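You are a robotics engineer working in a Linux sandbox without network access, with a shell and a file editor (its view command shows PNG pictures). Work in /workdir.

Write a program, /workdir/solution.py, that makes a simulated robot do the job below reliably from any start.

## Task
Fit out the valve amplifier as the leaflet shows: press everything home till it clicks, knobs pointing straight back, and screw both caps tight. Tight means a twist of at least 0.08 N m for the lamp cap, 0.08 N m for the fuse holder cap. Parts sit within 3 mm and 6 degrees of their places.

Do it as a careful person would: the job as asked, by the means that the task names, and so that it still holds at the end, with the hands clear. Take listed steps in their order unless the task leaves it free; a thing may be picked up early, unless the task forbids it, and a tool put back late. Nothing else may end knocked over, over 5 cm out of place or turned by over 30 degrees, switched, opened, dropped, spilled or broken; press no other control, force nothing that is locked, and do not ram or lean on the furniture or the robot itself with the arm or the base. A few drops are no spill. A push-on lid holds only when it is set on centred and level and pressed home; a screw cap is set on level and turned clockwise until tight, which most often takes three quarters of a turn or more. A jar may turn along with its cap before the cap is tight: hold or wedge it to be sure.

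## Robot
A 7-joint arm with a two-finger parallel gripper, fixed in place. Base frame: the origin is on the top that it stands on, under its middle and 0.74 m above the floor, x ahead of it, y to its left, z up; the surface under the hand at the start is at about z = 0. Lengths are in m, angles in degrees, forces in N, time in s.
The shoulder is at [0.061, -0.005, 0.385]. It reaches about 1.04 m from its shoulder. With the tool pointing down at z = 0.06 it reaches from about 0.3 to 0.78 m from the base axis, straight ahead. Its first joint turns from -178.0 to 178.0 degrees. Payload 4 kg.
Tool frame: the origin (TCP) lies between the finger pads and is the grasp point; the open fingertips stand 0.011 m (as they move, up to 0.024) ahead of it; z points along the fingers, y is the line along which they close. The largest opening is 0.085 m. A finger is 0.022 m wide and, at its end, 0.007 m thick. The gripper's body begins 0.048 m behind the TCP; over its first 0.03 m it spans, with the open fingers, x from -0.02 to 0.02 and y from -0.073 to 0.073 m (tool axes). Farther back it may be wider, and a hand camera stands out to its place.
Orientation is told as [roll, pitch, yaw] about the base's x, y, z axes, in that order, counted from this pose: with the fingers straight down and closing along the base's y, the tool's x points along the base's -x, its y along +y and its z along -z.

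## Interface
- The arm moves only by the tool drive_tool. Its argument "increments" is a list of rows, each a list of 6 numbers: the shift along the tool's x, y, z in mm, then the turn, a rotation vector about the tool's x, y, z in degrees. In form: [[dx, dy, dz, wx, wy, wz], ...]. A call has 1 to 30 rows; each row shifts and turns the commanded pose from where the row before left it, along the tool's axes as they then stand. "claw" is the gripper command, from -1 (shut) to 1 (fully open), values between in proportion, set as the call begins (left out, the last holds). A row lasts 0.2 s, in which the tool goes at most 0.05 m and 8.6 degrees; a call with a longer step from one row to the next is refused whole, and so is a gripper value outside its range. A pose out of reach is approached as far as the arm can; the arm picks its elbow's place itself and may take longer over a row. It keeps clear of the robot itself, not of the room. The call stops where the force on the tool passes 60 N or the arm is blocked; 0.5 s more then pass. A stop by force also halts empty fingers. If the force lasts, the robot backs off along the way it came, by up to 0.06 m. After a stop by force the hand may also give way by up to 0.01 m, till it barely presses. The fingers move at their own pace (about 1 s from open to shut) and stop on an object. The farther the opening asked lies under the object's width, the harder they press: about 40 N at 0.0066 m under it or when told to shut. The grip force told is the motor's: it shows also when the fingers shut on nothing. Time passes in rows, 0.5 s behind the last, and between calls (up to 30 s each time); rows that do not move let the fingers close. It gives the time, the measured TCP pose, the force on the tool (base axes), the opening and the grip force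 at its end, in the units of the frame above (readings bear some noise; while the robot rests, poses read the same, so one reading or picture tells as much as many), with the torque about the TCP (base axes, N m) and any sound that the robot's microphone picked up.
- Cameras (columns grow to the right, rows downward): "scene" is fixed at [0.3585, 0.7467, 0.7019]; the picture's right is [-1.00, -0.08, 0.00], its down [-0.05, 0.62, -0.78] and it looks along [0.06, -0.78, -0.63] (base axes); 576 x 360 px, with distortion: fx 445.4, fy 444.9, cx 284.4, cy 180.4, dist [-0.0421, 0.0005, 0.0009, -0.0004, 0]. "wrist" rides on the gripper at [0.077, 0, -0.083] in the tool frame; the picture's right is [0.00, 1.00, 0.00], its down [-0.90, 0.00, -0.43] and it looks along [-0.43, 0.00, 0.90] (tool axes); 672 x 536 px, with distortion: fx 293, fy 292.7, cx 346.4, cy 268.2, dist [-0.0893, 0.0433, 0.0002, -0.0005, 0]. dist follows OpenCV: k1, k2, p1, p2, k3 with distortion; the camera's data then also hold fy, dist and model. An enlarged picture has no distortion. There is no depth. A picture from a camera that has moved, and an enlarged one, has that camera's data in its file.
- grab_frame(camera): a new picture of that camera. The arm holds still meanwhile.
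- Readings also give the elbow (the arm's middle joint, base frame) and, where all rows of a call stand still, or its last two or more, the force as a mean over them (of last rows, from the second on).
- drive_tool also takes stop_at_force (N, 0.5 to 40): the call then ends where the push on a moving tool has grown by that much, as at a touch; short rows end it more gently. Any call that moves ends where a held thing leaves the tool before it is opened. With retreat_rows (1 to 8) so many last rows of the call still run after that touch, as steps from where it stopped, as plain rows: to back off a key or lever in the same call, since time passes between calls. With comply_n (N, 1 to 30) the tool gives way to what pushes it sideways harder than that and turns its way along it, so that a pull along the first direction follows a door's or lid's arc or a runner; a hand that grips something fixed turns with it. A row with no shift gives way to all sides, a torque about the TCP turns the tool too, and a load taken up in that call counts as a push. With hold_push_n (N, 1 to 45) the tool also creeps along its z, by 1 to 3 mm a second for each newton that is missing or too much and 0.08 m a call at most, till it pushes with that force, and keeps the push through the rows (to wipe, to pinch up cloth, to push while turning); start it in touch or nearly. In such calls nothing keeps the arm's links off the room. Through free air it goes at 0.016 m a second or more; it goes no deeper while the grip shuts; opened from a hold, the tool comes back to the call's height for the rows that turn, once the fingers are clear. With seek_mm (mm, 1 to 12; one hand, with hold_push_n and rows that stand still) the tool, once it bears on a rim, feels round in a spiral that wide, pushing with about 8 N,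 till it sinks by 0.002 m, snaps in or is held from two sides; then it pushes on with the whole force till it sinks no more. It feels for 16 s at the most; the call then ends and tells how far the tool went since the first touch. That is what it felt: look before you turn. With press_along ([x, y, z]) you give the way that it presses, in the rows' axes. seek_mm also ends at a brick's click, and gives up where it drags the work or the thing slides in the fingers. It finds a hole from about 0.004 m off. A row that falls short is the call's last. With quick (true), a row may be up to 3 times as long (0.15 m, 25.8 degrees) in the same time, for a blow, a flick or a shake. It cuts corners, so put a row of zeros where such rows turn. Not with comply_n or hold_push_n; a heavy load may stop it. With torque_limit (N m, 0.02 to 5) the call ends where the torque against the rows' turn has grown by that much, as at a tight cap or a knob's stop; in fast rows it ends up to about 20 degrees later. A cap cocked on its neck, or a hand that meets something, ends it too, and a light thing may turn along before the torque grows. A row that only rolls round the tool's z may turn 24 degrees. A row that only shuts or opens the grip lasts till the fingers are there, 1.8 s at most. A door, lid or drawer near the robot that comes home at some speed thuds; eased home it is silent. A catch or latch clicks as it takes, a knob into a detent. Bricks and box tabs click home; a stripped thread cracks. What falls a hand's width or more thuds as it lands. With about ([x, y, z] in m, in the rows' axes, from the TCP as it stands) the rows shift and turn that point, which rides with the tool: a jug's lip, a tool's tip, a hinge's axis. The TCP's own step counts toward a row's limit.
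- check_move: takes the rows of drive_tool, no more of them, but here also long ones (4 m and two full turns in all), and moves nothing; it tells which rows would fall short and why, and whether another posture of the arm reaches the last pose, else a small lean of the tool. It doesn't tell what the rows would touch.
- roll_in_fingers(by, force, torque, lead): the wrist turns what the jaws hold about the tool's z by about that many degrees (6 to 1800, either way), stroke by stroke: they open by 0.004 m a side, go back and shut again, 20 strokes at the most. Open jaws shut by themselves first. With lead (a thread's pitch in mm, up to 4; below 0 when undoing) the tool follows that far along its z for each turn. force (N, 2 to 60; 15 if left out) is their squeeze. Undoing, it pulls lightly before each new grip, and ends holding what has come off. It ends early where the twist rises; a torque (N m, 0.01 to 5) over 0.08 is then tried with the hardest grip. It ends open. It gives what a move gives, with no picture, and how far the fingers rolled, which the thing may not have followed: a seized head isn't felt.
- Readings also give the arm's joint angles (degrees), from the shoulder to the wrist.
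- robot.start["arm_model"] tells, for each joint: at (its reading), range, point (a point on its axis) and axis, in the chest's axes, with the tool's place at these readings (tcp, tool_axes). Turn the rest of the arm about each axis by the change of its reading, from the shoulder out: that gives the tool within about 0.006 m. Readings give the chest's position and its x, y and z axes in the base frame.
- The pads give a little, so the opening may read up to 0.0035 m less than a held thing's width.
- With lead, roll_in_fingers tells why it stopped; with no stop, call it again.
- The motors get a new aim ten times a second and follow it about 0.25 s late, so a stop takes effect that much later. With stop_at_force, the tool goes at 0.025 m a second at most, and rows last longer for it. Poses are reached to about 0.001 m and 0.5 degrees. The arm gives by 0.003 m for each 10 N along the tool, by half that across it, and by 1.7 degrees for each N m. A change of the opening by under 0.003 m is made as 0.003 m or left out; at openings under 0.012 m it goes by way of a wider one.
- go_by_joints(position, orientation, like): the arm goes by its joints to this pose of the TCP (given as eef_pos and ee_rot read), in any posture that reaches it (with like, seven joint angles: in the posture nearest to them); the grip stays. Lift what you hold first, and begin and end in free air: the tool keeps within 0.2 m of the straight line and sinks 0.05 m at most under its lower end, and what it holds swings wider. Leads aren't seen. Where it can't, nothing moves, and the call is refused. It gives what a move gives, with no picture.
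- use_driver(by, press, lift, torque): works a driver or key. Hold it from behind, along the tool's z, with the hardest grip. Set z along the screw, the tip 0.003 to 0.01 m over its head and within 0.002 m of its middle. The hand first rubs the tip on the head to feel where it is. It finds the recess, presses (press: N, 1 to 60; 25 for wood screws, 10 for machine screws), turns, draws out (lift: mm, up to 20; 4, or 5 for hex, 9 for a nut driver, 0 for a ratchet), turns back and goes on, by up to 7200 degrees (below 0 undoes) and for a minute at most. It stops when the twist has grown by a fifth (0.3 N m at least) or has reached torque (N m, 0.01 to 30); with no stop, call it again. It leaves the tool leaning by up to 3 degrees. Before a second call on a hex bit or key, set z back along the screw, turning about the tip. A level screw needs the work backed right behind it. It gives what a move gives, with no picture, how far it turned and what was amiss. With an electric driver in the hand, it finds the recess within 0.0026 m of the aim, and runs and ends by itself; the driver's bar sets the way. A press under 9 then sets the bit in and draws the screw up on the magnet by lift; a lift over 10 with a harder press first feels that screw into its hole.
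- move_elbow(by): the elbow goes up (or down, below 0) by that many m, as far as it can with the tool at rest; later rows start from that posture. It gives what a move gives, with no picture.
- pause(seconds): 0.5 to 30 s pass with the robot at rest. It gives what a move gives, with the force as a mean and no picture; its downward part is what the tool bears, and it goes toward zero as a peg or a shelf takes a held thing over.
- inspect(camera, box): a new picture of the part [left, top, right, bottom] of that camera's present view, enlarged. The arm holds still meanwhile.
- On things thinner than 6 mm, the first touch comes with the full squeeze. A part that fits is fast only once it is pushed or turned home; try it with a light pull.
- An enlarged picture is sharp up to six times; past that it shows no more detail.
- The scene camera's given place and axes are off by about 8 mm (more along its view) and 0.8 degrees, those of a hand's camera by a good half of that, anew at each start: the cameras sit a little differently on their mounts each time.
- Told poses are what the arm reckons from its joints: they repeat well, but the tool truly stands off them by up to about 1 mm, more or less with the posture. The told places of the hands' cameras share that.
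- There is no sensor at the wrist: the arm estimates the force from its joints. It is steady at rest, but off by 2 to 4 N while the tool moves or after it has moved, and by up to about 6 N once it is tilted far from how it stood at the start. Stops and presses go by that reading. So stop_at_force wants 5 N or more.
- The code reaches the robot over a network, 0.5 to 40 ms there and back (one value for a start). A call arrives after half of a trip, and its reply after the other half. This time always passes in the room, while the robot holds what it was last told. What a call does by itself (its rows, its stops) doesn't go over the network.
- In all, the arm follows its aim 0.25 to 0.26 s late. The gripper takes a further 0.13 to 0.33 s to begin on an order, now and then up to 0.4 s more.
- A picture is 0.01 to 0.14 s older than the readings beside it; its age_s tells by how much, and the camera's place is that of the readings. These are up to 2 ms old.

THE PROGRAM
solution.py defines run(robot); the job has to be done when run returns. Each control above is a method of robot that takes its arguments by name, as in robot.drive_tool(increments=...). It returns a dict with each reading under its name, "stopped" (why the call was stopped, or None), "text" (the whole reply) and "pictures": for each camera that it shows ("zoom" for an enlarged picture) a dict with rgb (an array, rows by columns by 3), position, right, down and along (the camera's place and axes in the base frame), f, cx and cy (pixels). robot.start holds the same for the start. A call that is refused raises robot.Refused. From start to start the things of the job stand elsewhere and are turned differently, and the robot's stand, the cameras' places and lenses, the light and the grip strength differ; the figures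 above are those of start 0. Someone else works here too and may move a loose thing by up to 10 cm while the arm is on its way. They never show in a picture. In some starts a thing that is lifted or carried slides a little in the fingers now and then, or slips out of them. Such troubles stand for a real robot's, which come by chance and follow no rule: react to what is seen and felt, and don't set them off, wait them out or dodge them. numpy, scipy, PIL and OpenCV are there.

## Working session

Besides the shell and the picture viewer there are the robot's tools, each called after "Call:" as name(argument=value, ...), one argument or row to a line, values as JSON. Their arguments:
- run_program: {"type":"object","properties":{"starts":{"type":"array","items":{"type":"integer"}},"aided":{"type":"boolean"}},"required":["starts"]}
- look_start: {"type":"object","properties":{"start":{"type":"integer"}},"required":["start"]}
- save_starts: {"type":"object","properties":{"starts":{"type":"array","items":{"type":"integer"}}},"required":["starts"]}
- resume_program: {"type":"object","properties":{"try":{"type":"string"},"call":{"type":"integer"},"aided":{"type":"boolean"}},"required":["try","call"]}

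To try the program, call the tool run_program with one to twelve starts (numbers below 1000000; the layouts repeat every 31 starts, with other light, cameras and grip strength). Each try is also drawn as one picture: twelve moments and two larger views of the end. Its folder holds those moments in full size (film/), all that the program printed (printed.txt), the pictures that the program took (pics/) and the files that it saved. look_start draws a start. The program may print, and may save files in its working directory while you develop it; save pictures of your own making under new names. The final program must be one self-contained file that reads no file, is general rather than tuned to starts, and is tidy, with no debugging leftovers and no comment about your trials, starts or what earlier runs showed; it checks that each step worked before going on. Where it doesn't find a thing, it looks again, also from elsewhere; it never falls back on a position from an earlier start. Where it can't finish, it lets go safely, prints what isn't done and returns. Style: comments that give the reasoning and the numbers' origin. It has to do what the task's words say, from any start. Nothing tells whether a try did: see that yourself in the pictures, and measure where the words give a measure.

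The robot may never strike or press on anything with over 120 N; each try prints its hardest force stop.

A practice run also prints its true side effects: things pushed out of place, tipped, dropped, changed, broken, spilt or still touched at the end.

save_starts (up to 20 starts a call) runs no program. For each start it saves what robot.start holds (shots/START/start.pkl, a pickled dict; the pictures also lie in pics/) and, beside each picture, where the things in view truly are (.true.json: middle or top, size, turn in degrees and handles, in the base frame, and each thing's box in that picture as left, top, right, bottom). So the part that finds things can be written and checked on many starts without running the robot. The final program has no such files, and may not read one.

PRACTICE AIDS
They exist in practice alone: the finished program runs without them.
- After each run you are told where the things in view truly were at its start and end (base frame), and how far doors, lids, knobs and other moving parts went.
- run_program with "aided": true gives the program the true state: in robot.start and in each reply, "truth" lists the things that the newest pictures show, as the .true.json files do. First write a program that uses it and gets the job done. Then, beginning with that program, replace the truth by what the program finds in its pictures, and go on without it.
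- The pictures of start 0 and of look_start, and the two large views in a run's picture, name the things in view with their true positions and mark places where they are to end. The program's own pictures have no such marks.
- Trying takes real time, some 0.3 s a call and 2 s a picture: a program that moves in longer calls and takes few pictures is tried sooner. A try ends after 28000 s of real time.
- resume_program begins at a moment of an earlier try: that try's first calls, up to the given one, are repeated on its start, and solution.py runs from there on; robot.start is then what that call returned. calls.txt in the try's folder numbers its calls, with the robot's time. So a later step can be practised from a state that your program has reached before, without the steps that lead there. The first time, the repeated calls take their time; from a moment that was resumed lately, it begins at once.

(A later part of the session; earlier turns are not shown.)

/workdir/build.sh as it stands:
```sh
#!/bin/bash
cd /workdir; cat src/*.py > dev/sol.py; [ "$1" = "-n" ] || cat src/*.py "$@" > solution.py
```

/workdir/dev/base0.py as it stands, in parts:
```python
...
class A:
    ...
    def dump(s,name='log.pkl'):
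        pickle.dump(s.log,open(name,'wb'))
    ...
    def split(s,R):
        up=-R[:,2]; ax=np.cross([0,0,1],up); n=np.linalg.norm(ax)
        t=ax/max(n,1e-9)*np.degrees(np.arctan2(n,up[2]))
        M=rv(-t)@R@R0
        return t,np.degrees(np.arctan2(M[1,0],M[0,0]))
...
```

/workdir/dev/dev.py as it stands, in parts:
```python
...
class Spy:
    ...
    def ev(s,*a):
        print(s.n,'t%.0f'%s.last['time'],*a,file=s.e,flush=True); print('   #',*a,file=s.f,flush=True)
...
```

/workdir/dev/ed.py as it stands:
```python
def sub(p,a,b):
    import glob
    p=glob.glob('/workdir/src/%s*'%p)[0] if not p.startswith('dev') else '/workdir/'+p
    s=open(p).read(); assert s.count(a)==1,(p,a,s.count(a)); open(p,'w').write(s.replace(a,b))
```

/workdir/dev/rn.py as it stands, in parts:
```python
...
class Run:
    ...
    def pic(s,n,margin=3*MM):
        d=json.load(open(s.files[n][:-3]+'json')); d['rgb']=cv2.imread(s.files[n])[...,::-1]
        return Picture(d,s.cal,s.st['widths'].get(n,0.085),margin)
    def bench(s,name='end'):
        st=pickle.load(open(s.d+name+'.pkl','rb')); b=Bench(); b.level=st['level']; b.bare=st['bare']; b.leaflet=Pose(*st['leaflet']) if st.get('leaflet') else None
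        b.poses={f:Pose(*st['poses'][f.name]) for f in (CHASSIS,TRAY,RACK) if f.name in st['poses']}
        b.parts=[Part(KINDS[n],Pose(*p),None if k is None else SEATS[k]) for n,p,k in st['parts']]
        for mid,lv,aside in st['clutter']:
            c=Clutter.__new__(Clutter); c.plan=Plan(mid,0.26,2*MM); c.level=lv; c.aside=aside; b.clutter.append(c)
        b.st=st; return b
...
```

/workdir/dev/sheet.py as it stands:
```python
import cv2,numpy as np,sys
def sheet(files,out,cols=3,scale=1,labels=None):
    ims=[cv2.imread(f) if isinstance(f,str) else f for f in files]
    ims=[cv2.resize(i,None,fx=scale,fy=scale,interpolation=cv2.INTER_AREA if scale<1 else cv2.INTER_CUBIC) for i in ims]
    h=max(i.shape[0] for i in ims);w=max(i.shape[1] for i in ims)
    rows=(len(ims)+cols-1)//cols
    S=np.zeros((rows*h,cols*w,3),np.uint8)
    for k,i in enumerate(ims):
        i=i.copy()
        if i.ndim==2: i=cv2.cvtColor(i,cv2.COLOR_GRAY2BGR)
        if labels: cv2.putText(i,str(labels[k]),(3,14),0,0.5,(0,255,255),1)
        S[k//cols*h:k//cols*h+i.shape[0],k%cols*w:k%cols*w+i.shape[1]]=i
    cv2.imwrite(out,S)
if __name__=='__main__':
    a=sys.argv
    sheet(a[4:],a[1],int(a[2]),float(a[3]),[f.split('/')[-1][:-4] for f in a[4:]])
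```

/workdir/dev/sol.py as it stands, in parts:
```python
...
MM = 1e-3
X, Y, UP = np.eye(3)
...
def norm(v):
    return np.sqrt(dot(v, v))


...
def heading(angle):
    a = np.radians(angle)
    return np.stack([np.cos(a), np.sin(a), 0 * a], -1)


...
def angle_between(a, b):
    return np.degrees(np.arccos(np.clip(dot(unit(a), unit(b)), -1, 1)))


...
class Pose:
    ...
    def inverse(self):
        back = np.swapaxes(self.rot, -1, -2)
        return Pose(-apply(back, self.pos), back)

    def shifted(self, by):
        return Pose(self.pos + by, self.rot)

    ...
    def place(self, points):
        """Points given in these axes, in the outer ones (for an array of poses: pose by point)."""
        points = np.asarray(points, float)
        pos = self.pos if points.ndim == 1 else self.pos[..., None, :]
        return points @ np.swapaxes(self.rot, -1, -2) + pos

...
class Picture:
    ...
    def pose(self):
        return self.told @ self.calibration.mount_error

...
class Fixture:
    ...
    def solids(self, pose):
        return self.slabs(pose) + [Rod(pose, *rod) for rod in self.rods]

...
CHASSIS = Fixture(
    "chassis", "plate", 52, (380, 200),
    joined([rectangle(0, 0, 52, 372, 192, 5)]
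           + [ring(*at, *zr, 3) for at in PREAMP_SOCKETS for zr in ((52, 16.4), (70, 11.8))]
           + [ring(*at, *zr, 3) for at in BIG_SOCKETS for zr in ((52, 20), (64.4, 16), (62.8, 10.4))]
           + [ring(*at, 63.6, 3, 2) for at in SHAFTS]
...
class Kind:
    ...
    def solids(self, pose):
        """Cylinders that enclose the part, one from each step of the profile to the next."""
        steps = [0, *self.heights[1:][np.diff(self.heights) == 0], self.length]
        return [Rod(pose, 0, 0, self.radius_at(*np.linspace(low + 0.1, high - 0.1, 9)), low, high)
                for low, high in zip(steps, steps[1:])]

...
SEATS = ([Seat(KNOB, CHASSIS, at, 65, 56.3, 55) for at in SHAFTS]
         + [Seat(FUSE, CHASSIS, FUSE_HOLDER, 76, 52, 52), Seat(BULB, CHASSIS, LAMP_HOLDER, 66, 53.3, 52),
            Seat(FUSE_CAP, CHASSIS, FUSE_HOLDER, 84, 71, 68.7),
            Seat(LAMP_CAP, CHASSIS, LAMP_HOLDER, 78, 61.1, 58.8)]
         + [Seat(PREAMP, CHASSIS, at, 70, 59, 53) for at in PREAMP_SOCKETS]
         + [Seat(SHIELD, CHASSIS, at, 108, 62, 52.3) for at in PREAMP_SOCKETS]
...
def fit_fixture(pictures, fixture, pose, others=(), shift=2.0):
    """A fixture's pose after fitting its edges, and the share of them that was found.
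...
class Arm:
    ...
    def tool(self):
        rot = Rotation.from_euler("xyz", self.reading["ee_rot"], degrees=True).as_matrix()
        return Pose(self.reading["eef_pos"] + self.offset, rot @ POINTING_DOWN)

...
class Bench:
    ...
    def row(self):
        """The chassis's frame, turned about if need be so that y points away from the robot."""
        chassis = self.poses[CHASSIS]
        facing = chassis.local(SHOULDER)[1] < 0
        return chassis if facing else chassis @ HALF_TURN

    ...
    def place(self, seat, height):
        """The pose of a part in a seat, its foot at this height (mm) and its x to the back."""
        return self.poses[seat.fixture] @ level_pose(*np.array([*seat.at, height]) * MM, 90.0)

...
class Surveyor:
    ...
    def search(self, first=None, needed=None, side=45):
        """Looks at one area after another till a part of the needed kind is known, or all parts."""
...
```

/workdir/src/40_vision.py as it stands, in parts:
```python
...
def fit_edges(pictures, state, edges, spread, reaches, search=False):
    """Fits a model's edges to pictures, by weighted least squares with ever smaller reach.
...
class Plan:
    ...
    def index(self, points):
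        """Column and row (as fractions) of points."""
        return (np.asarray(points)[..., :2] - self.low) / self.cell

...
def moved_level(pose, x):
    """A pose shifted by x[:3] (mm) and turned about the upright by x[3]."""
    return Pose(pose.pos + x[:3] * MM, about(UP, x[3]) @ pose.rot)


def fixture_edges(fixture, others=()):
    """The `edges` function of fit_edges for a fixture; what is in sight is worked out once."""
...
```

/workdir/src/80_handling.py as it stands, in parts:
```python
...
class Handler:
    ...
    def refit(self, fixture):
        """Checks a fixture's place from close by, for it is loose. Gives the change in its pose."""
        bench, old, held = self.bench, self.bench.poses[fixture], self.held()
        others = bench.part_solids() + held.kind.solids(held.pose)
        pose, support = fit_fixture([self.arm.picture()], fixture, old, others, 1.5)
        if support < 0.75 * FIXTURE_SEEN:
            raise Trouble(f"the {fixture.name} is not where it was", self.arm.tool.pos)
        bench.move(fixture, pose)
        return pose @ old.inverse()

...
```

```bash
cd /workdir; grep -B12 -A12 "TROUBLE" runs/033_start145/ev.txt | cut -c1-150; echo; grep -B12 -A3 "TROUBLE" runs/033_start141/ev.txt | cut -c1-150
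```

```text
589 t902 == seat 11 preamp valve
589 t902 PLAN preamp valve (237 521 40) up0 c0.2 a0 h24 tilt0 -> seat cpu0
594 t911  glance preamp valve 79/80 d (-0.4 0.3 0.0) a0.1 z12.7   
598 t917  grip w20.9/21.0 f39 off (0.0 0.6 -0.6)
603 t926  held 78/88 d (-0.7 -0.5 0.8) a1.5  TAKEN 
604 t926  refit s0.81 (-0.0 0.2 0.0) -0.03
610 t934  inserted foot (0.5 0.8 53.5) clicks 1
612 t936 == seat 12 preamp valve
612 t936 PLAN preamp valve (194 429 9) LY104/90 c10.7 DRAG (-20.0 34.6 0.0) tilt15 cpu2
616 t943  glance preamp valve 68/80 d (-0.3 0.1 -0.1) a0.2 z9.7   
623 t952  glance preamp valve 20/17 d (1.5 -3.2 0.0) a0.5 z9.7   FAIL
635 t972  glance3 preamp valve 15/10 d (4.8 3.1 -0.3) a12.8 z9.7   FAIL
635 t972 TROUBLE the preamp valve is not where it should be
654 t991 study (174.4 464.5) missing {'preamp valve': 1}
665 t1011 examine preamp valve (184 432 9) LY100/89 75/85 ok 
665 t1011 PLAN preamp valve (184 432 9) LY100/89 c4.5 a45 h38 tilt44 -> seat cpu0
670 t1023  glance preamp valve 73/61 d (-0.3 0.5 0.1) a0.4 z9.4   
676 t1030  sound dz-0.0 tool-0.9
677 t1032  grip w20.4/21.0 f39 off (0.3 0.2 0.7)
681 t1039  held 87/92 d (0.4 -0.2 -0.6) a0.5  TAKEN 
682 t1039  refit s0.80 (-0.4 -0.7 -0.0) 0.09
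688 t1047  inserted foot (0.4 0.3 52.7) clicks 1
690 t1050 == seat 13 shield
690 t1050 PLAN shield (346 -180 38) up0 c0.2 a0 h24 tilt0 -> seat cpu0
694 t1056  glance shield 84/69 d (-0.1 0.2 -0.1) a0.1 z7.3   

616 t963  refit s0.44 (1.7 -4.2 0.1) 0.42
620 t977 STOP stopped in row 2: it sank and bears again, or is held from two sides; the commanded pose is now the measured o
622 t979  inserted foot (1.3 0.6 53.8) clicks 1
624 t982 == seat 12 preamp valve
624 t982 PLAN preamp valve (477 204 10) LY23/90 c7.8 a90 h7 tilt15 -> lay cpu2
628 t991  glance preamp valve 84/85 d (0.0 0.5 -0.1) a0.8 z10.7   
636 t999  sound dz-1.9 tool-3.3
637 t1000  grip w20.5/21.0 f38 off (-0.1 -1.3 3.1)
642 t1008  held 78/76 d (-0.6 -0.3 0.9) a2.7  TAKEN 
647 t1014  glance preamp valve 83/81 d (0.2 0.1 -0.1) a0.3 z7.8   
647 t1014 PLAN preamp valve (360 240 8) LY60/90 c4.8 a45 h38 tilt45 -> seat cpu0
651 t1018  glance preamp valve 59/35 d (-2.8 -1.8 0.0) a1.1 z7.9   
651 t1018 TROUBLE the preamp valve has shifted
653 t1022 PLAN preamp valve (358 238 8) LY59/90 c4.8 a45 h38 tilt45 -> seat cpu0
657 t1026  glance preamp valve 62/36 d (1.3 -0.4 0.0) a1.4 z7.9   
664 t1034  sound dz1.9 tool0.8
```

View /workdir/runs/033_start149/film.png

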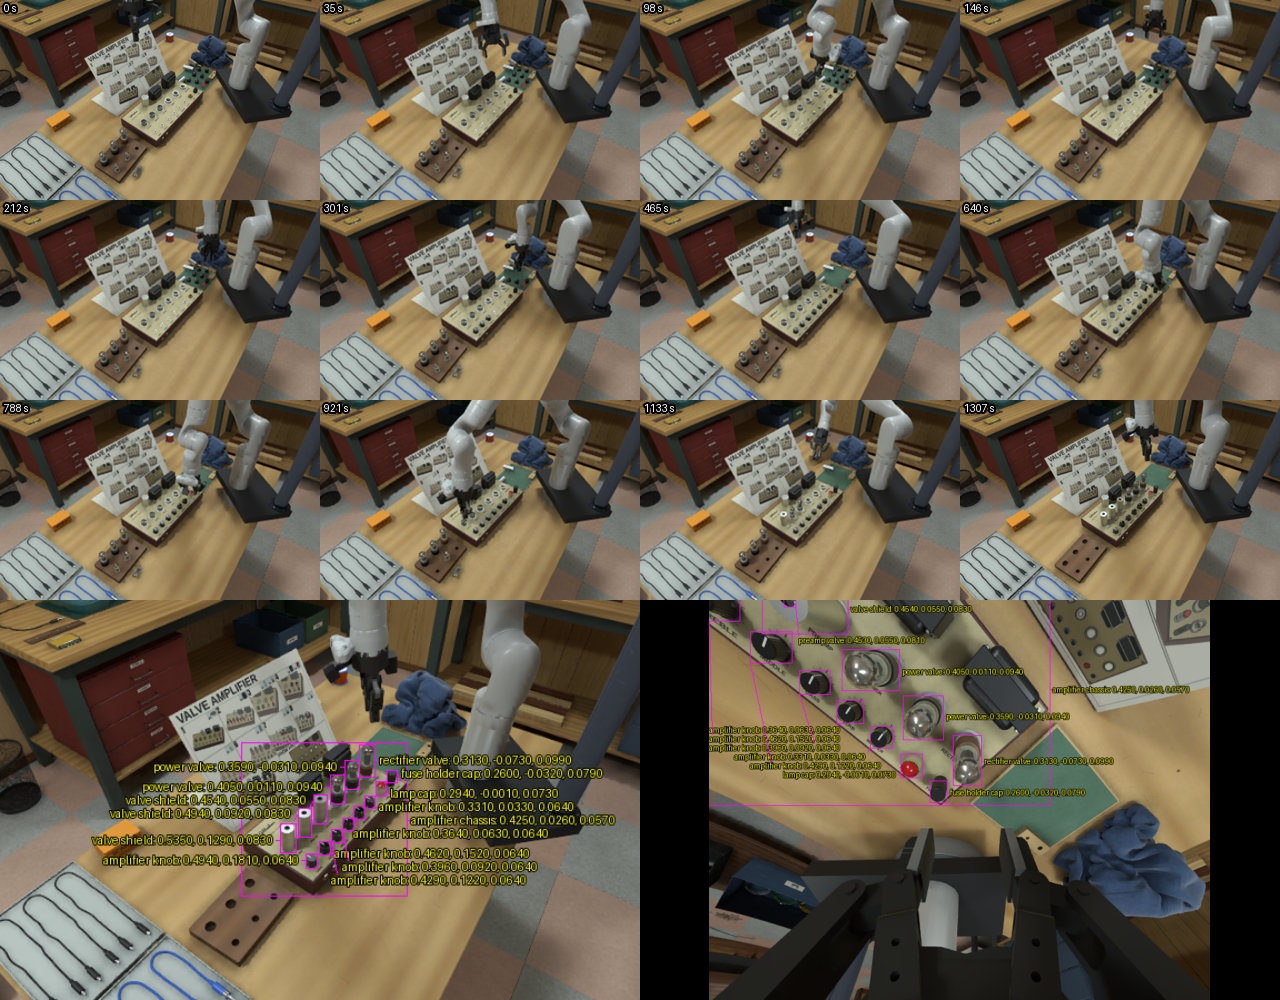

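```bash
cd /workdir; python3 - <<'E'
import glob,re
import numpy as np
R=[]
for f in sorted(glob.glob('runs/029_*/ev.txt')+glob.glob('runs/03[123]_*/ev.txt')):
    if '029_start68' in f: continue
    rows=[]
    for l in open(f):
        m=re.search(r'== seat (\d+)',l)
        if m: seat=int(m[1])
        m=re.search(r'^(\d+) .*refit s(\S+) \((\S+) (\S+) (\S+)\) (\S+)',l)
        if m: rows.append((f.split('/')[1],int(m[1]),seat,float(m[2]),np.array([float(m[3]),float(m[4])]),float(m[6])))
    R+=[(r,n) for r,n in zip(rows,rows[1:]+[None])]
s=np.array([r[3] for r,n in R]); d=np.array([np.hypot(*r[4]) for r,n in R])
for lo,hi in((0,.4),(.4,.5),(.5,.6),(.6,.7),(.7,.8),(.8,1)):
    u=(s>=lo)&(s<hi)
    if u.any(): print(lo,hi,u.sum(),np.percentile(d[u],[50,90,100]).round(1))
for r,n in R:
    if np.hypot(*r[4])>1.8: print(r, '->', n and (n[3],n[4]))
E
sed -n '/^def fit_fixture/,/^def /p' src/40_vision.py; sed -n '/^def fit_edges/,/^def /p' src/40_vision.py
```

```text
0.4 0.5 5 [1.8 3.5 4.5]
0.5 0.6 37 [0.4 1.  2.2]
0.6 0.7 117 [0.4 1.  3.1]
0.7 0.8 229 [0.4 1.  4.4]
0.8 1 191 [0.3 0.8 2.1]
('029_start73', 181, 3, 0.73, array([-2.3, -0. ]), 0.07) -> (0.81, array([0.6, 0.7]))
('029_start73', 530, 10, 0.84, array([ 1.9, -0.9]), -0.01) -> (0.61, array([0.6, 1. ]))
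('031_start115', 690, 14, 0.49, array([-0.1, -1.8]), -0.0) -> (0.69, array([-0.9,  1.2]))
('031_start68', 779, 14, 0.76, array([0.5, 2.3]), 0.09) -> (0.66, array([-0.1, -0.5]))
('033_start141', 616, 11, 0.44, array([ 1.7, -4.2]), 0.42) -> (0.7, array([0.2, 4.4]))
('033_start141', 671, 12, 0.7, array([0.2, 4.4]), -0.45) -> (0.66, array([-1.3,  0.1]))
('033_start141', 732, 14, 0.59, array([ 0.1, -2.2]), -0.31) -> (0.67, array([1. , 2.9]))
('033_start141', 780, 15, 0.67, array([1. , 2.9]), 0.21) -> (0.71, array([-1.5, -0.4]))
('033_start149', 338, 7, 0.4, array([-1.1, -1.6]), -0.05) -> (0.78, array([1.1, 1.4]))
def fit_fixture(pictures, fixture, pose, others=(), shift=2.0):
    """A fixture's pose after fitting its edges, and the share of them that was found.
    Its place is known to about `shift` (mm) beforehand."""
    x, support = fit_edges(pictures, lambda x, picture: (moved_level(pose, x), picture.pose),
                           fixture_edges(fixture, others), [shift, shift, 0.05, shift / 2.5],
                           (3 * shift, shift / 2 + 0.5, 1, 0.6), search=True)
    return moved_level(pose, x), support


def face_share(pictures, fixture, pose):
def fit_edges(pictures, state, edges, spread, reaches, search=False):
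    """Fits a model's edges to pictures, by weighted least squares with ever smaller reach.

    state(x, picture) gives the model's pose and the camera's for parameters x, which start at
    0 and are expected to stay within `spread`. edges(picture, pose) gives the points and
    tangents in sight, in the model's frame. `reaches` are the distances in mm that an edge may
    be off, round by round; with `search` the first round tries the whole spread.
    Returns x and the share of points that lie on an edge.
    """
    spread = np.asarray(spread, float)
    x, support = np.zeros(len(spread)), 0.0
    for number, reach in enumerate(reaches):
        scans = [EdgeScan(picture, state, x, edges, spread, reach) for picture in pictures]
        scans = [scan for scan in scans if scan.count >= 4]
        if not scans:
            return x, 0.0
        if search and number == 0:
            x = spread * best_step(scans, len(x))
            continue
        rows, gaps, weights, hits = [], [], [], []
        for scan in scans:
            offsets, weight = scan.nearest()
            # Neighbouring points share their errors, so each counts as good to 2/3 of the reach.
            rows.append(scan.slopes / (scan.reach / 1.5))
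            gaps.append(offsets / (scan.reach / 1.5))
            weights.append(weight)
            hits.append(weight * (np.abs(offsets) < max(0.4 * scan.per_mm, 1.0)))
        rows, gaps, weights = np.vstack(rows), np.concatenate(gaps), np.concatenate(weights)
        step = np.zeros(len(x))
        for _ in range(4):
            trusted = rows.T * (weights / (1 + (2 * (gaps - rows @ step)) ** 2))
            step = np.linalg.solve(trusted @ rows + np.eye(len(x)), trusted @ gaps - x / spread)
        x, support = x + step * spread, float(np.concatenate(hits).mean())
    return x, support


class Plan:
    """A level grid over part of the bench, onto which pictures are laid as if seen from above."""

    def __init__(self, middle, half, cell):
        self.middle, self.cell, self.low = middle, cell, middle[:2] - half
        self.count = int(round(2 * half / cell))
        steps = np.arange(self.count) * cell
        self.xy = self.low + np.stack(np.meshgrid(steps, steps), -1)

    def index(self, points):
        """Column and row (as fractions) of points."""
        return (np.asarray(points)[..., :2] - self.low) / self.cell

    def lay(self, picture, z):
        """The picture's tones on the level plane at this height, and where it shows that plane."""
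        px = picture.project(np.dstack([self.xy, np.full(self.xy.shape[:2], z)]))
        blur = 0.4 * self.cell / max(picture.pixel_size(np.r_[self.xy.mean((0, 1)), z]), 1e-5)
        tone = cv2.GaussianBlur(picture.tone(), (0, 0), np.clip(blur, 0.1, 3))
        return sample(tone, px), picture.shows(px)

    def edge_field(self, pictures, z):
        """Mean edge direction of the pictures on a plane, as a vector of twice the angle (so an
        edge's sign does not count). Its length nears 1 for any clear edge, whatever the contrast."""
        total, views = 0, 0
        for picture in pictures:
            tone, seen = self.lay(picture, z)
            seen = cv2.erode(seen.astype(np.uint8), np.ones((5, 5)))
            dx, dy = (cv2.Sobel(tone, -1, *order, scale=1 / 8) for order in ((1, 0), (0, 1)))
            xx, xy, yy = dot(dx, dx), dot(dx, dy), dot(dy, dy)
            total = total + np.dstack([xx - yy, 2 * xy]) * (seen / (xx + yy + 0.25 ** 2))[..., None]
            views = views + seen
        return (total / np.maximum(views, min(len(pictures), 1.5))[..., None]).astype(np.float32)

    def match(self, field, edges, yaws):
        """For each cell, the best agreement (up to 1) of a flat pattern of edges, and its yaw."""
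        points, tangents = edges
        half = int(norm(points[:, :2]).max() / self.cell) + 2
        best, best_yaw = np.full(field.shape[:2], -1, np.float32), np.zeros(field.shape[:2])
        for yaw in yaws:
            column, row = np.round((points @ about(UP, yaw).T)[:, :2] / self.cell).astype(int).T + half
            doubled = heading(2 * (bearing(tangents) + yaw + 90)) / len(points)
            score = 0
            for channel in range(2):
                kernel = np.zeros((2 * half + 1,) * 2, np.float32)
                np.add.at(kernel, (row, column), doubled[:, channel])
                score = score + cv2.filter2D(field[..., channel], -1, kernel,
                                             borderType=cv2.BORDER_CONSTANT)
            best_yaw[score > best] = yaw
            best = np.maximum(best, score)
        return best, best_yaw

    def peaks(self, score, apart, most):
        """Rows and columns of the highest cells that are at least `apart` from higher ones."""
        size = 2 * int(apart / self.cell) + 1
        rows, columns = np.nonzero((score == cv2.dilate(score, np.ones((size, size)))) & (score > 0))
        order = np.argsort(-score[rows, columns])[:most]
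        return list(zip(rows[order], columns[order]))


def moved_level(pose, x):
```

```bash
cd /workdir; cat dev/rn.py | head -50; python3 dev/rn.py 2 0.9 33:141 616 732; sed -n '/^def fixture_edges/,/^def /p' src/40_vision.py
```

```text
from sol import *
import pickle,glob,json,os,time,sys
from sheet import sheet
CAMERA_MOUNT = Pose([0.077, 0, -0.083], about(Y, -25.47) @ about(UP, 90))
KINDS={k.name:k for k in SEARCH_ORDER}
def rundir(r): return glob.glob('/workdir/runs/%03d_start%s/'%(int(r.split(':')[0]),r.split(':')[1] if ':' in r else '*'))[0]
class Run:
    def __init__(s,r):
        s.d=rundir(r); f=s.d+'end.pkl'
        if not os.path.exists(f): f=sorted(glob.glob(s.d+'[spt][0-9]*.pkl'),key=lambda x:x[-8:])[-1]
        s.st=pickle.load(open(f,'rb')); s.cal=Calibration(Pose(*s.st["mount"]) if "mount" in s.st else CAMERA_MOUNT,Pose(*s.st["err"]),s.st["plate"])
        files=sorted([f for f in glob.glob(s.d+'pics/*.png') if not os.path.basename(f).startswith('000')],key=lambda f:int(os.path.basename(f).split('_')[0]))
        calls=[int(l.split()[0]) for l in open(s.d+'calls.txt') if l.split()[-1] in('inspect','grab_frame')]
        mine=[int(l.split()[0]) for l in open(s.d+'log.txt') if l.split()[-1] in('inspect','grab_frame')]
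        s.files=dict(zip(mine,files[len(files)-len(mine):] if len(files)>len(mine) else files))
    def pic(s,n,margin=3*MM):
        d=json.load(open(s.files[n][:-3]+'json')); d['rgb']=cv2.imread(s.files[n])[...,::-1]
        return Picture(d,s.cal,s.st['widths'].get(n,0.085),margin)
    def bench(s,name='end'):
        st=pickle.load(open(s.d+name+'.pkl','rb')); b=Bench(); b.level=st['level']; b.bare=st['bare']; b.leaflet=Pose(*st['leaflet']) if st.get('leaflet') else None
        b.poses={f:Pose(*st['poses'][f.name]) for f in (CHASSIS,TRAY,RACK) if f.name in st['poses']}
        b.parts=[Part(KINDS[n],Pose(*p),None if k is None else SEATS[k]) for n,p,k in st['parts']]
        for mid,lv,aside in st['clutter']:
            c=Clutter.__new__(Clutter); c.plan=Plan(mid,0.26,2*MM); c.level=lv; c.aside=aside; b.clutter.append(c)
        b.st=st; return b
def bgr(P): return P.rgb[...,::-1].copy()
def dots(im,P,pts,col=(0,0,255),r=10):
    for u,v in P.project(pts): cv2.circle(im,(int(u*16),int(v*16)),r,col,-1,cv2.LINE_AA,4)
    return im
def draw(im,P,part,col=(0,0,255)):
    pts,_=part_edges(part.kind,[])(P,part.pose); return dots(im,P,part.pose.place(pts),col,14)
if __name__=='__main__':
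    # rn.py cols scale run:start n n n run:start n n ...
    ims=[];lab=[]
    for a in sys.argv[3:]:
        if ':' in a: R=Run(a); name=a
        else:
            n=max([k for k in R.files if k<=int(a)] or [min(R.files)]); ims.append(R.files[n]); lab.append('%s #%d'%(name,n))
    sheet(ims,'/workdir/view/a.png',int(sys.argv[1]),float(sys.argv[2]),lab)
def fixture_edges(fixture, others=()):
    """The `edges` function of fit_edges for a fixture; what is in sight is worked out once."""
    in_view = {}

    def edges(picture, pose):
        if picture not in in_view:
            in_view[picture] = in_sight(fixture.solids(pose) + list(others),
                                        pose.place(fixture.edges[0]), picture.pose.pos)
        return tuple(column[in_view[picture]] for column in fixture.edges)
    return edges


def fit_fixture(pictures, fixture, pose, others=(), shift=2.0):
```

View /workdir/view/a.png

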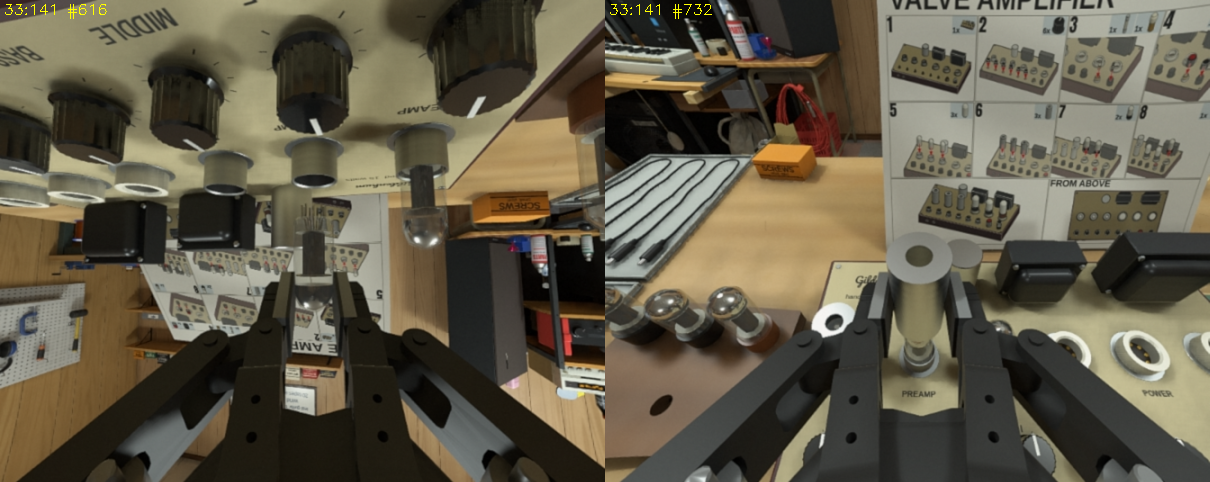

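```bash
cd /workdir; ./build.sh -n; sed -n '/^def moved_level/,/^def fixture_edges/p' src/40_vision.py; cat > dev/r1.py <<'E'
from rn import *
import re
out=[]
for start in sys.argv[1:]:
    R=Run(start); b=R.bench('end'); parts=[p for p in b.parts if p.seat]
    calls=[];seat=0
    for l in open(R.d+'ev.txt'):
        m=re.search(r'== seat (\d+)',l)
        if m: seat=int(m[1])
        m=re.search(r'^(\d+) .*refit',l)
        if m: calls.append((int(m[1]),seat))
    res={}
    for n,seat in calls:
        P=R.pic(n); others=[s for p in parts if SEATS.index(p.seat)<seat for s in p.kind.solids(p.pose)]
        old=b.poses[CHASSIS]; at=np.r_[np.array(SEATS[seat].at)*MM,0]
        for zs in (0.05,0.5,1.0):
            x,s=fit_edges([P],lambda x,p:(moved_level(old,x),p.pose),fixture_edges(CHASSIS,others),[1.5,1.5,zs,.6],(4.5,1.25,1,.6),search=True)
            new=moved_level(old,x)
            res.setdefault(zs,[]).append([*((new.place(at)-old.place(at))[:2]/MM),x[2],s,P.pose.pos[2]/MM,angle_between(P.tool.axis,-UP)])
    for zs,r in res.items():
        r=np.array(r); r[:,:2]-=np.median(r[:,:2],0); out.append((start,zs,r,calls))
pickle.dump(out,open('r1.pkl','wb'))
for zs in (0.05,0.5,1.0):
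    r=np.vstack([o[2] for o in out if o[1]==zs]); d=norm(r[:,:2])
    print(zs,'d',np.percentile(d,[50,90,97,100]).round(2),'z',np.percentile(r[:,2],[3,50,97]).round(2),'s',np.percentile(r[:,3],[0,5,50]).round(2))
for k in range(0,len(out),3):
    for i,c in enumerate(out[k][3]):
        if max(norm(out[k+j][2][i,:2]) for j in range(3))>1.5 or out[k][2][i,3]<.5: print(out[k][0],c,'cam z%.0f tilt%.0f'%tuple(out[k][2][i,4:]),*[out[k+j][2][i,:4].round(2) for j in range(3)])
E
cd dev; time python3 r1.py 33:141 33:142 33:143 33:144 33:145 33:147 33:148 33:149
```

```text
def moved_level(pose, x):
    """A pose shifted by x[:3] (mm) and turned about the upright by x[3]."""
    return Pose(pose.pos + x[:3] * MM, about(UP, x[3]) @ pose.rot)


def fixture_edges(fixture, others=()):
0.05 d [0.3  0.85 1.16 4.23] z [-0.09 -0.    0.04] s [0.41 0.57 0.75]
0.5 d [0.29 0.81 1.38 2.68] z [-0.48 -0.02  0.6 ] s [0.47 0.58 0.75]
1.0 d [0.29 0.83 1.47 2.64] z [-0.52 -0.02  0.93] s [0.47 0.58 0.75]
33:141 (616, 11) cam z116 tilt60 [ 0.58 -4.19  0.07  0.44] [-0.21 -1.88  1.14  0.58] [-0.23 -1.83  1.18  0.58]
33:141 (671, 12) cam z260 tilt45 [ 1.36 -0.32  0.02  0.69] [ 1.63 -0.35  0.27  0.69] [ 1.64 -0.35  0.29  0.69]
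33:141 (732, 14) cam z271 tilt68 [ 0.31 -2.7   0.01  0.59] [ 0.65 -2.6   0.18  0.61] [ 0.83 -2.51  0.39  0.62]
33:141 (780, 15) cam z200 tilt37 [1.04 0.47 0.04 0.67] [1.5  0.47 0.43 0.72] [1.51 0.46 0.45 0.71]
33:149 (338, 7) cam z82 tilt59 [-0.61 -0.73  0.02  0.41] [0.   1.39 0.84 0.49] [0.   1.57 0.95 0.48]
33:149 (646, 12) cam z168 tilt30 [-0.27 -0.7   0.04  0.46] [-0.13 -0.65  0.33  0.47] [-0.12 -0.65  0.34  0.47]
real	0m13.890s
user	0m21.531s
sys	0m0.165s
```

```bash
cd /workdir/dev; python3 - <<'E'
from ed import sub
sub('40','''    Its place is known to about `shift` (mm) beforehand."""
''','''    Its place is known to about `shift` (mm) beforehand. The height may give a little in the fit,
    lest a camera that is low over the fixture take its own error in height for a shift."""
''')
sub('40','''[shift, shift, 0.05, shift / 2.5],
                           (3 * shift, shift / 2 + 0.5, 1, 0.6), search=True)
    return moved_level(pose, x), support''','''[shift, shift, 0.5, shift / 2.5],
                           (3 * shift, shift / 2 + 0.5, 1, 0.6), search=True)
    return moved_level(pose, x * [1, 1, 0, 1]), support''')
E
cd ..; ./build.sh -n; grep -n "fit_fixture(" src/*.py; cat > dev/r2.py <<'E'
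from rn import *
import re
rng=np.random.default_rng(0); out=[]
for start in sys.argv[1:]:
    R=Run(start); b=R.bench('end'); parts=[p for p in b.parts if p.seat]
    calls=[];seat=0
    for l in open(R.d+'ev.txt'):
        m=re.search(r'== seat (\d+)',l)
        if m: seat=int(m[1])
        m=re.search(r'^(\d+) .*refit',l)
        if m: calls.append((int(m[1]),seat))
    for n,seat in calls:
        P=R.pic(n); old=b.poses[CHASSIS]; at=np.r_[np.array(SEATS[seat].at)*MM,0]
        for k in range(6):
            d=rng.uniform(5,100) if k>1 else rng.uniform(3,15); a=rng.uniform(0,360) if k!=5 else b.row().yaw+180*rng.integers(2)
            wrong=old.shifted(heading(a)*d*MM); ch=wrong@old.inverse()
            others=[s for p in parts if SEATS.index(p.seat)<seat for s in p.kind.solids(ch@p.pose)]
            new,s=fit_fixture([P],CHASSIS,wrong,others,1.5)
            out.append((d,k,s,norm(new.place(at)-old.place(at))/MM))
o=np.array(out); bad=o[:,3]>3
for name,u in(('small',o[:,1]<2),('any',(o[:,1]>1)&(o[:,1]<5)),('along',o[:,1]==5)):
    print(name,(bad&u).sum(),'wrong fits: s',np.percentile(o[bad&u,2],[50,90,97,99,100]).round(2),'>.315',(o[bad&u,2]>.315).mean().round(3),'>.42',(o[bad&u,2]>.42).mean().round(3),'right',(~bad&u).sum())
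E
cd dev; time python3 r2.py 33:141 33:142 33:144 33:147 33:149
```

```text
src/40_vision.py:185:def fit_fixture(pictures, fixture, pose, others=(), shift=2.0):
src/40_vision.py:210:    fits = [fit_fixture(pictures, fixture, pose @ flip, others, 3)
src/70_survey.py:134:        pose, support = fit_fixture(wide, fixture, old, others) if old else (None, 0)
src/70_survey.py:145:            pose = fit_fixture(close, fixture, pose, others, shift=1)[0]
src/80_handling.py:210:        pose, support = fit_fixture([self.arm.picture()], fixture, old, others, 1.5)
small 131 wrong fits: s [0.2  0.32 0.43 0.49 0.58] >.315 0.122 >.42 0.038 right 59
any 282 wrong fits: s [0.1  0.22 0.3  0.34 0.38] >.315 0.025 >.42 0.0 right 3
along 93 wrong fits: s [0.2  0.34 0.39 0.43 0.44] >.315 0.151 >.42 0.022 right 2
real	0m14.941s
user	0m25.460s
sys	0m0.080s
```

```bash
cd /workdir; grep -l "chassis is not" runs/*/ev.txt; ls runs/*/ev.txt | wc -l; grep -h "TROUBLE" runs/02[4679]*/ev.txt runs/03*/ev.txt | sed 's/.*TROUBLE //' | sort | uniq -c | sort -rn; grep -h "located" runs/02[4679]*/ev.txt runs/03*/ev.txt | awk '{t=substr($2,2)+0; if (t>200) print}' | head -20
```

```text
98
     16 the shield has shifted
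     13 the arm did not arrive
     12 the fingers cannot get at the knob
      8 the part slipped out of the fingers
      7 the bulb is not where it should be
      6 the shield is not where it should be
      5 the fingers did not get hold of the knob
      5 the fingers cannot reach the top of the knob
      3 the knob is not where it should be
      2 the shield does not go in
      2 the preamp valve is not where it should be
      2 the preamp valve has shifted
      1 the rectifier is not where it should be
      1 the knob does not click
      1 the knob cannot be put there as it is held
      1 the fingers met something
      1 the fingers did not get hold of the preamp valve
      1 the fingers did not get hold of the bulb
      1 the fingers cannot get at the bulb
      1 the bulb cannot be put there as it is held
304 t460 located tray (93.6 -259.9 -0.2) -144.3
```

```bash
cd /workdir; sed -i 's/if support < 0.75 \* FIXTURE_SEEN:/if support < 0.9 * FIXTURE_SEEN:  # the hand hides some of it/' src/80_handling.py; grep -c "has shifted" runs/02[4679]*/ev.txt runs/03*/ev.txt | grep -v ":0"; grep -c "did not arrive" runs/02[4679]*/ev.txt runs/03*/ev.txt | grep -v ":0"; grep -c "is not where" runs/02[4679]*/ev.txt runs/03*/ev.txt | grep -v ":0"; ./build.sh dev/dev.py
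```

```text
runs/024_start12/ev.txt:1
runs/024_start2/ev.txt:1
runs/024_start28/ev.txt:1
runs/024_start3/ev.txt:1
runs/024_start8/ev.txt:1
runs/026_start12/ev.txt:1
runs/027_start16/ev.txt:1
runs/027_start21/ev.txt:1
runs/027_start47/ev.txt:1
runs/029_start65/ev.txt:1
runs/029_start70/ev.txt:1
runs/029_start74/ev.txt:1
runs/031_start103/ev.txt:1
runs/031_start109/ev.txt:1
runs/031_start115/ev.txt:1
runs/031_start121/ev.txt:1
runs/032_start129/ev.txt:1
runs/033_start141/ev.txt:1
runs/024_start3/ev.txt:2
runs/024_start7/ev.txt:11
runs/024_start2/ev.txt:1
runs/024_start3/ev.txt:1
runs/024_start7/ev.txt:1
runs/026_start12/ev.txt:1
runs/026_start18/ev.txt:2
runs/029_start64/ev.txt:2
runs/029_start65/ev.txt:1
runs/029_start68/ev.txt:3
runs/029_start90/ev.txt:1
runs/031_start99/ev.txt:1
runs/032_start124/ev.txt:1
runs/032_start129/ev.txt:1
runs/032_start133/ev.txt:1
runs/032_start138/ev.txt:1
runs/033_start145/ev.txt:1
```

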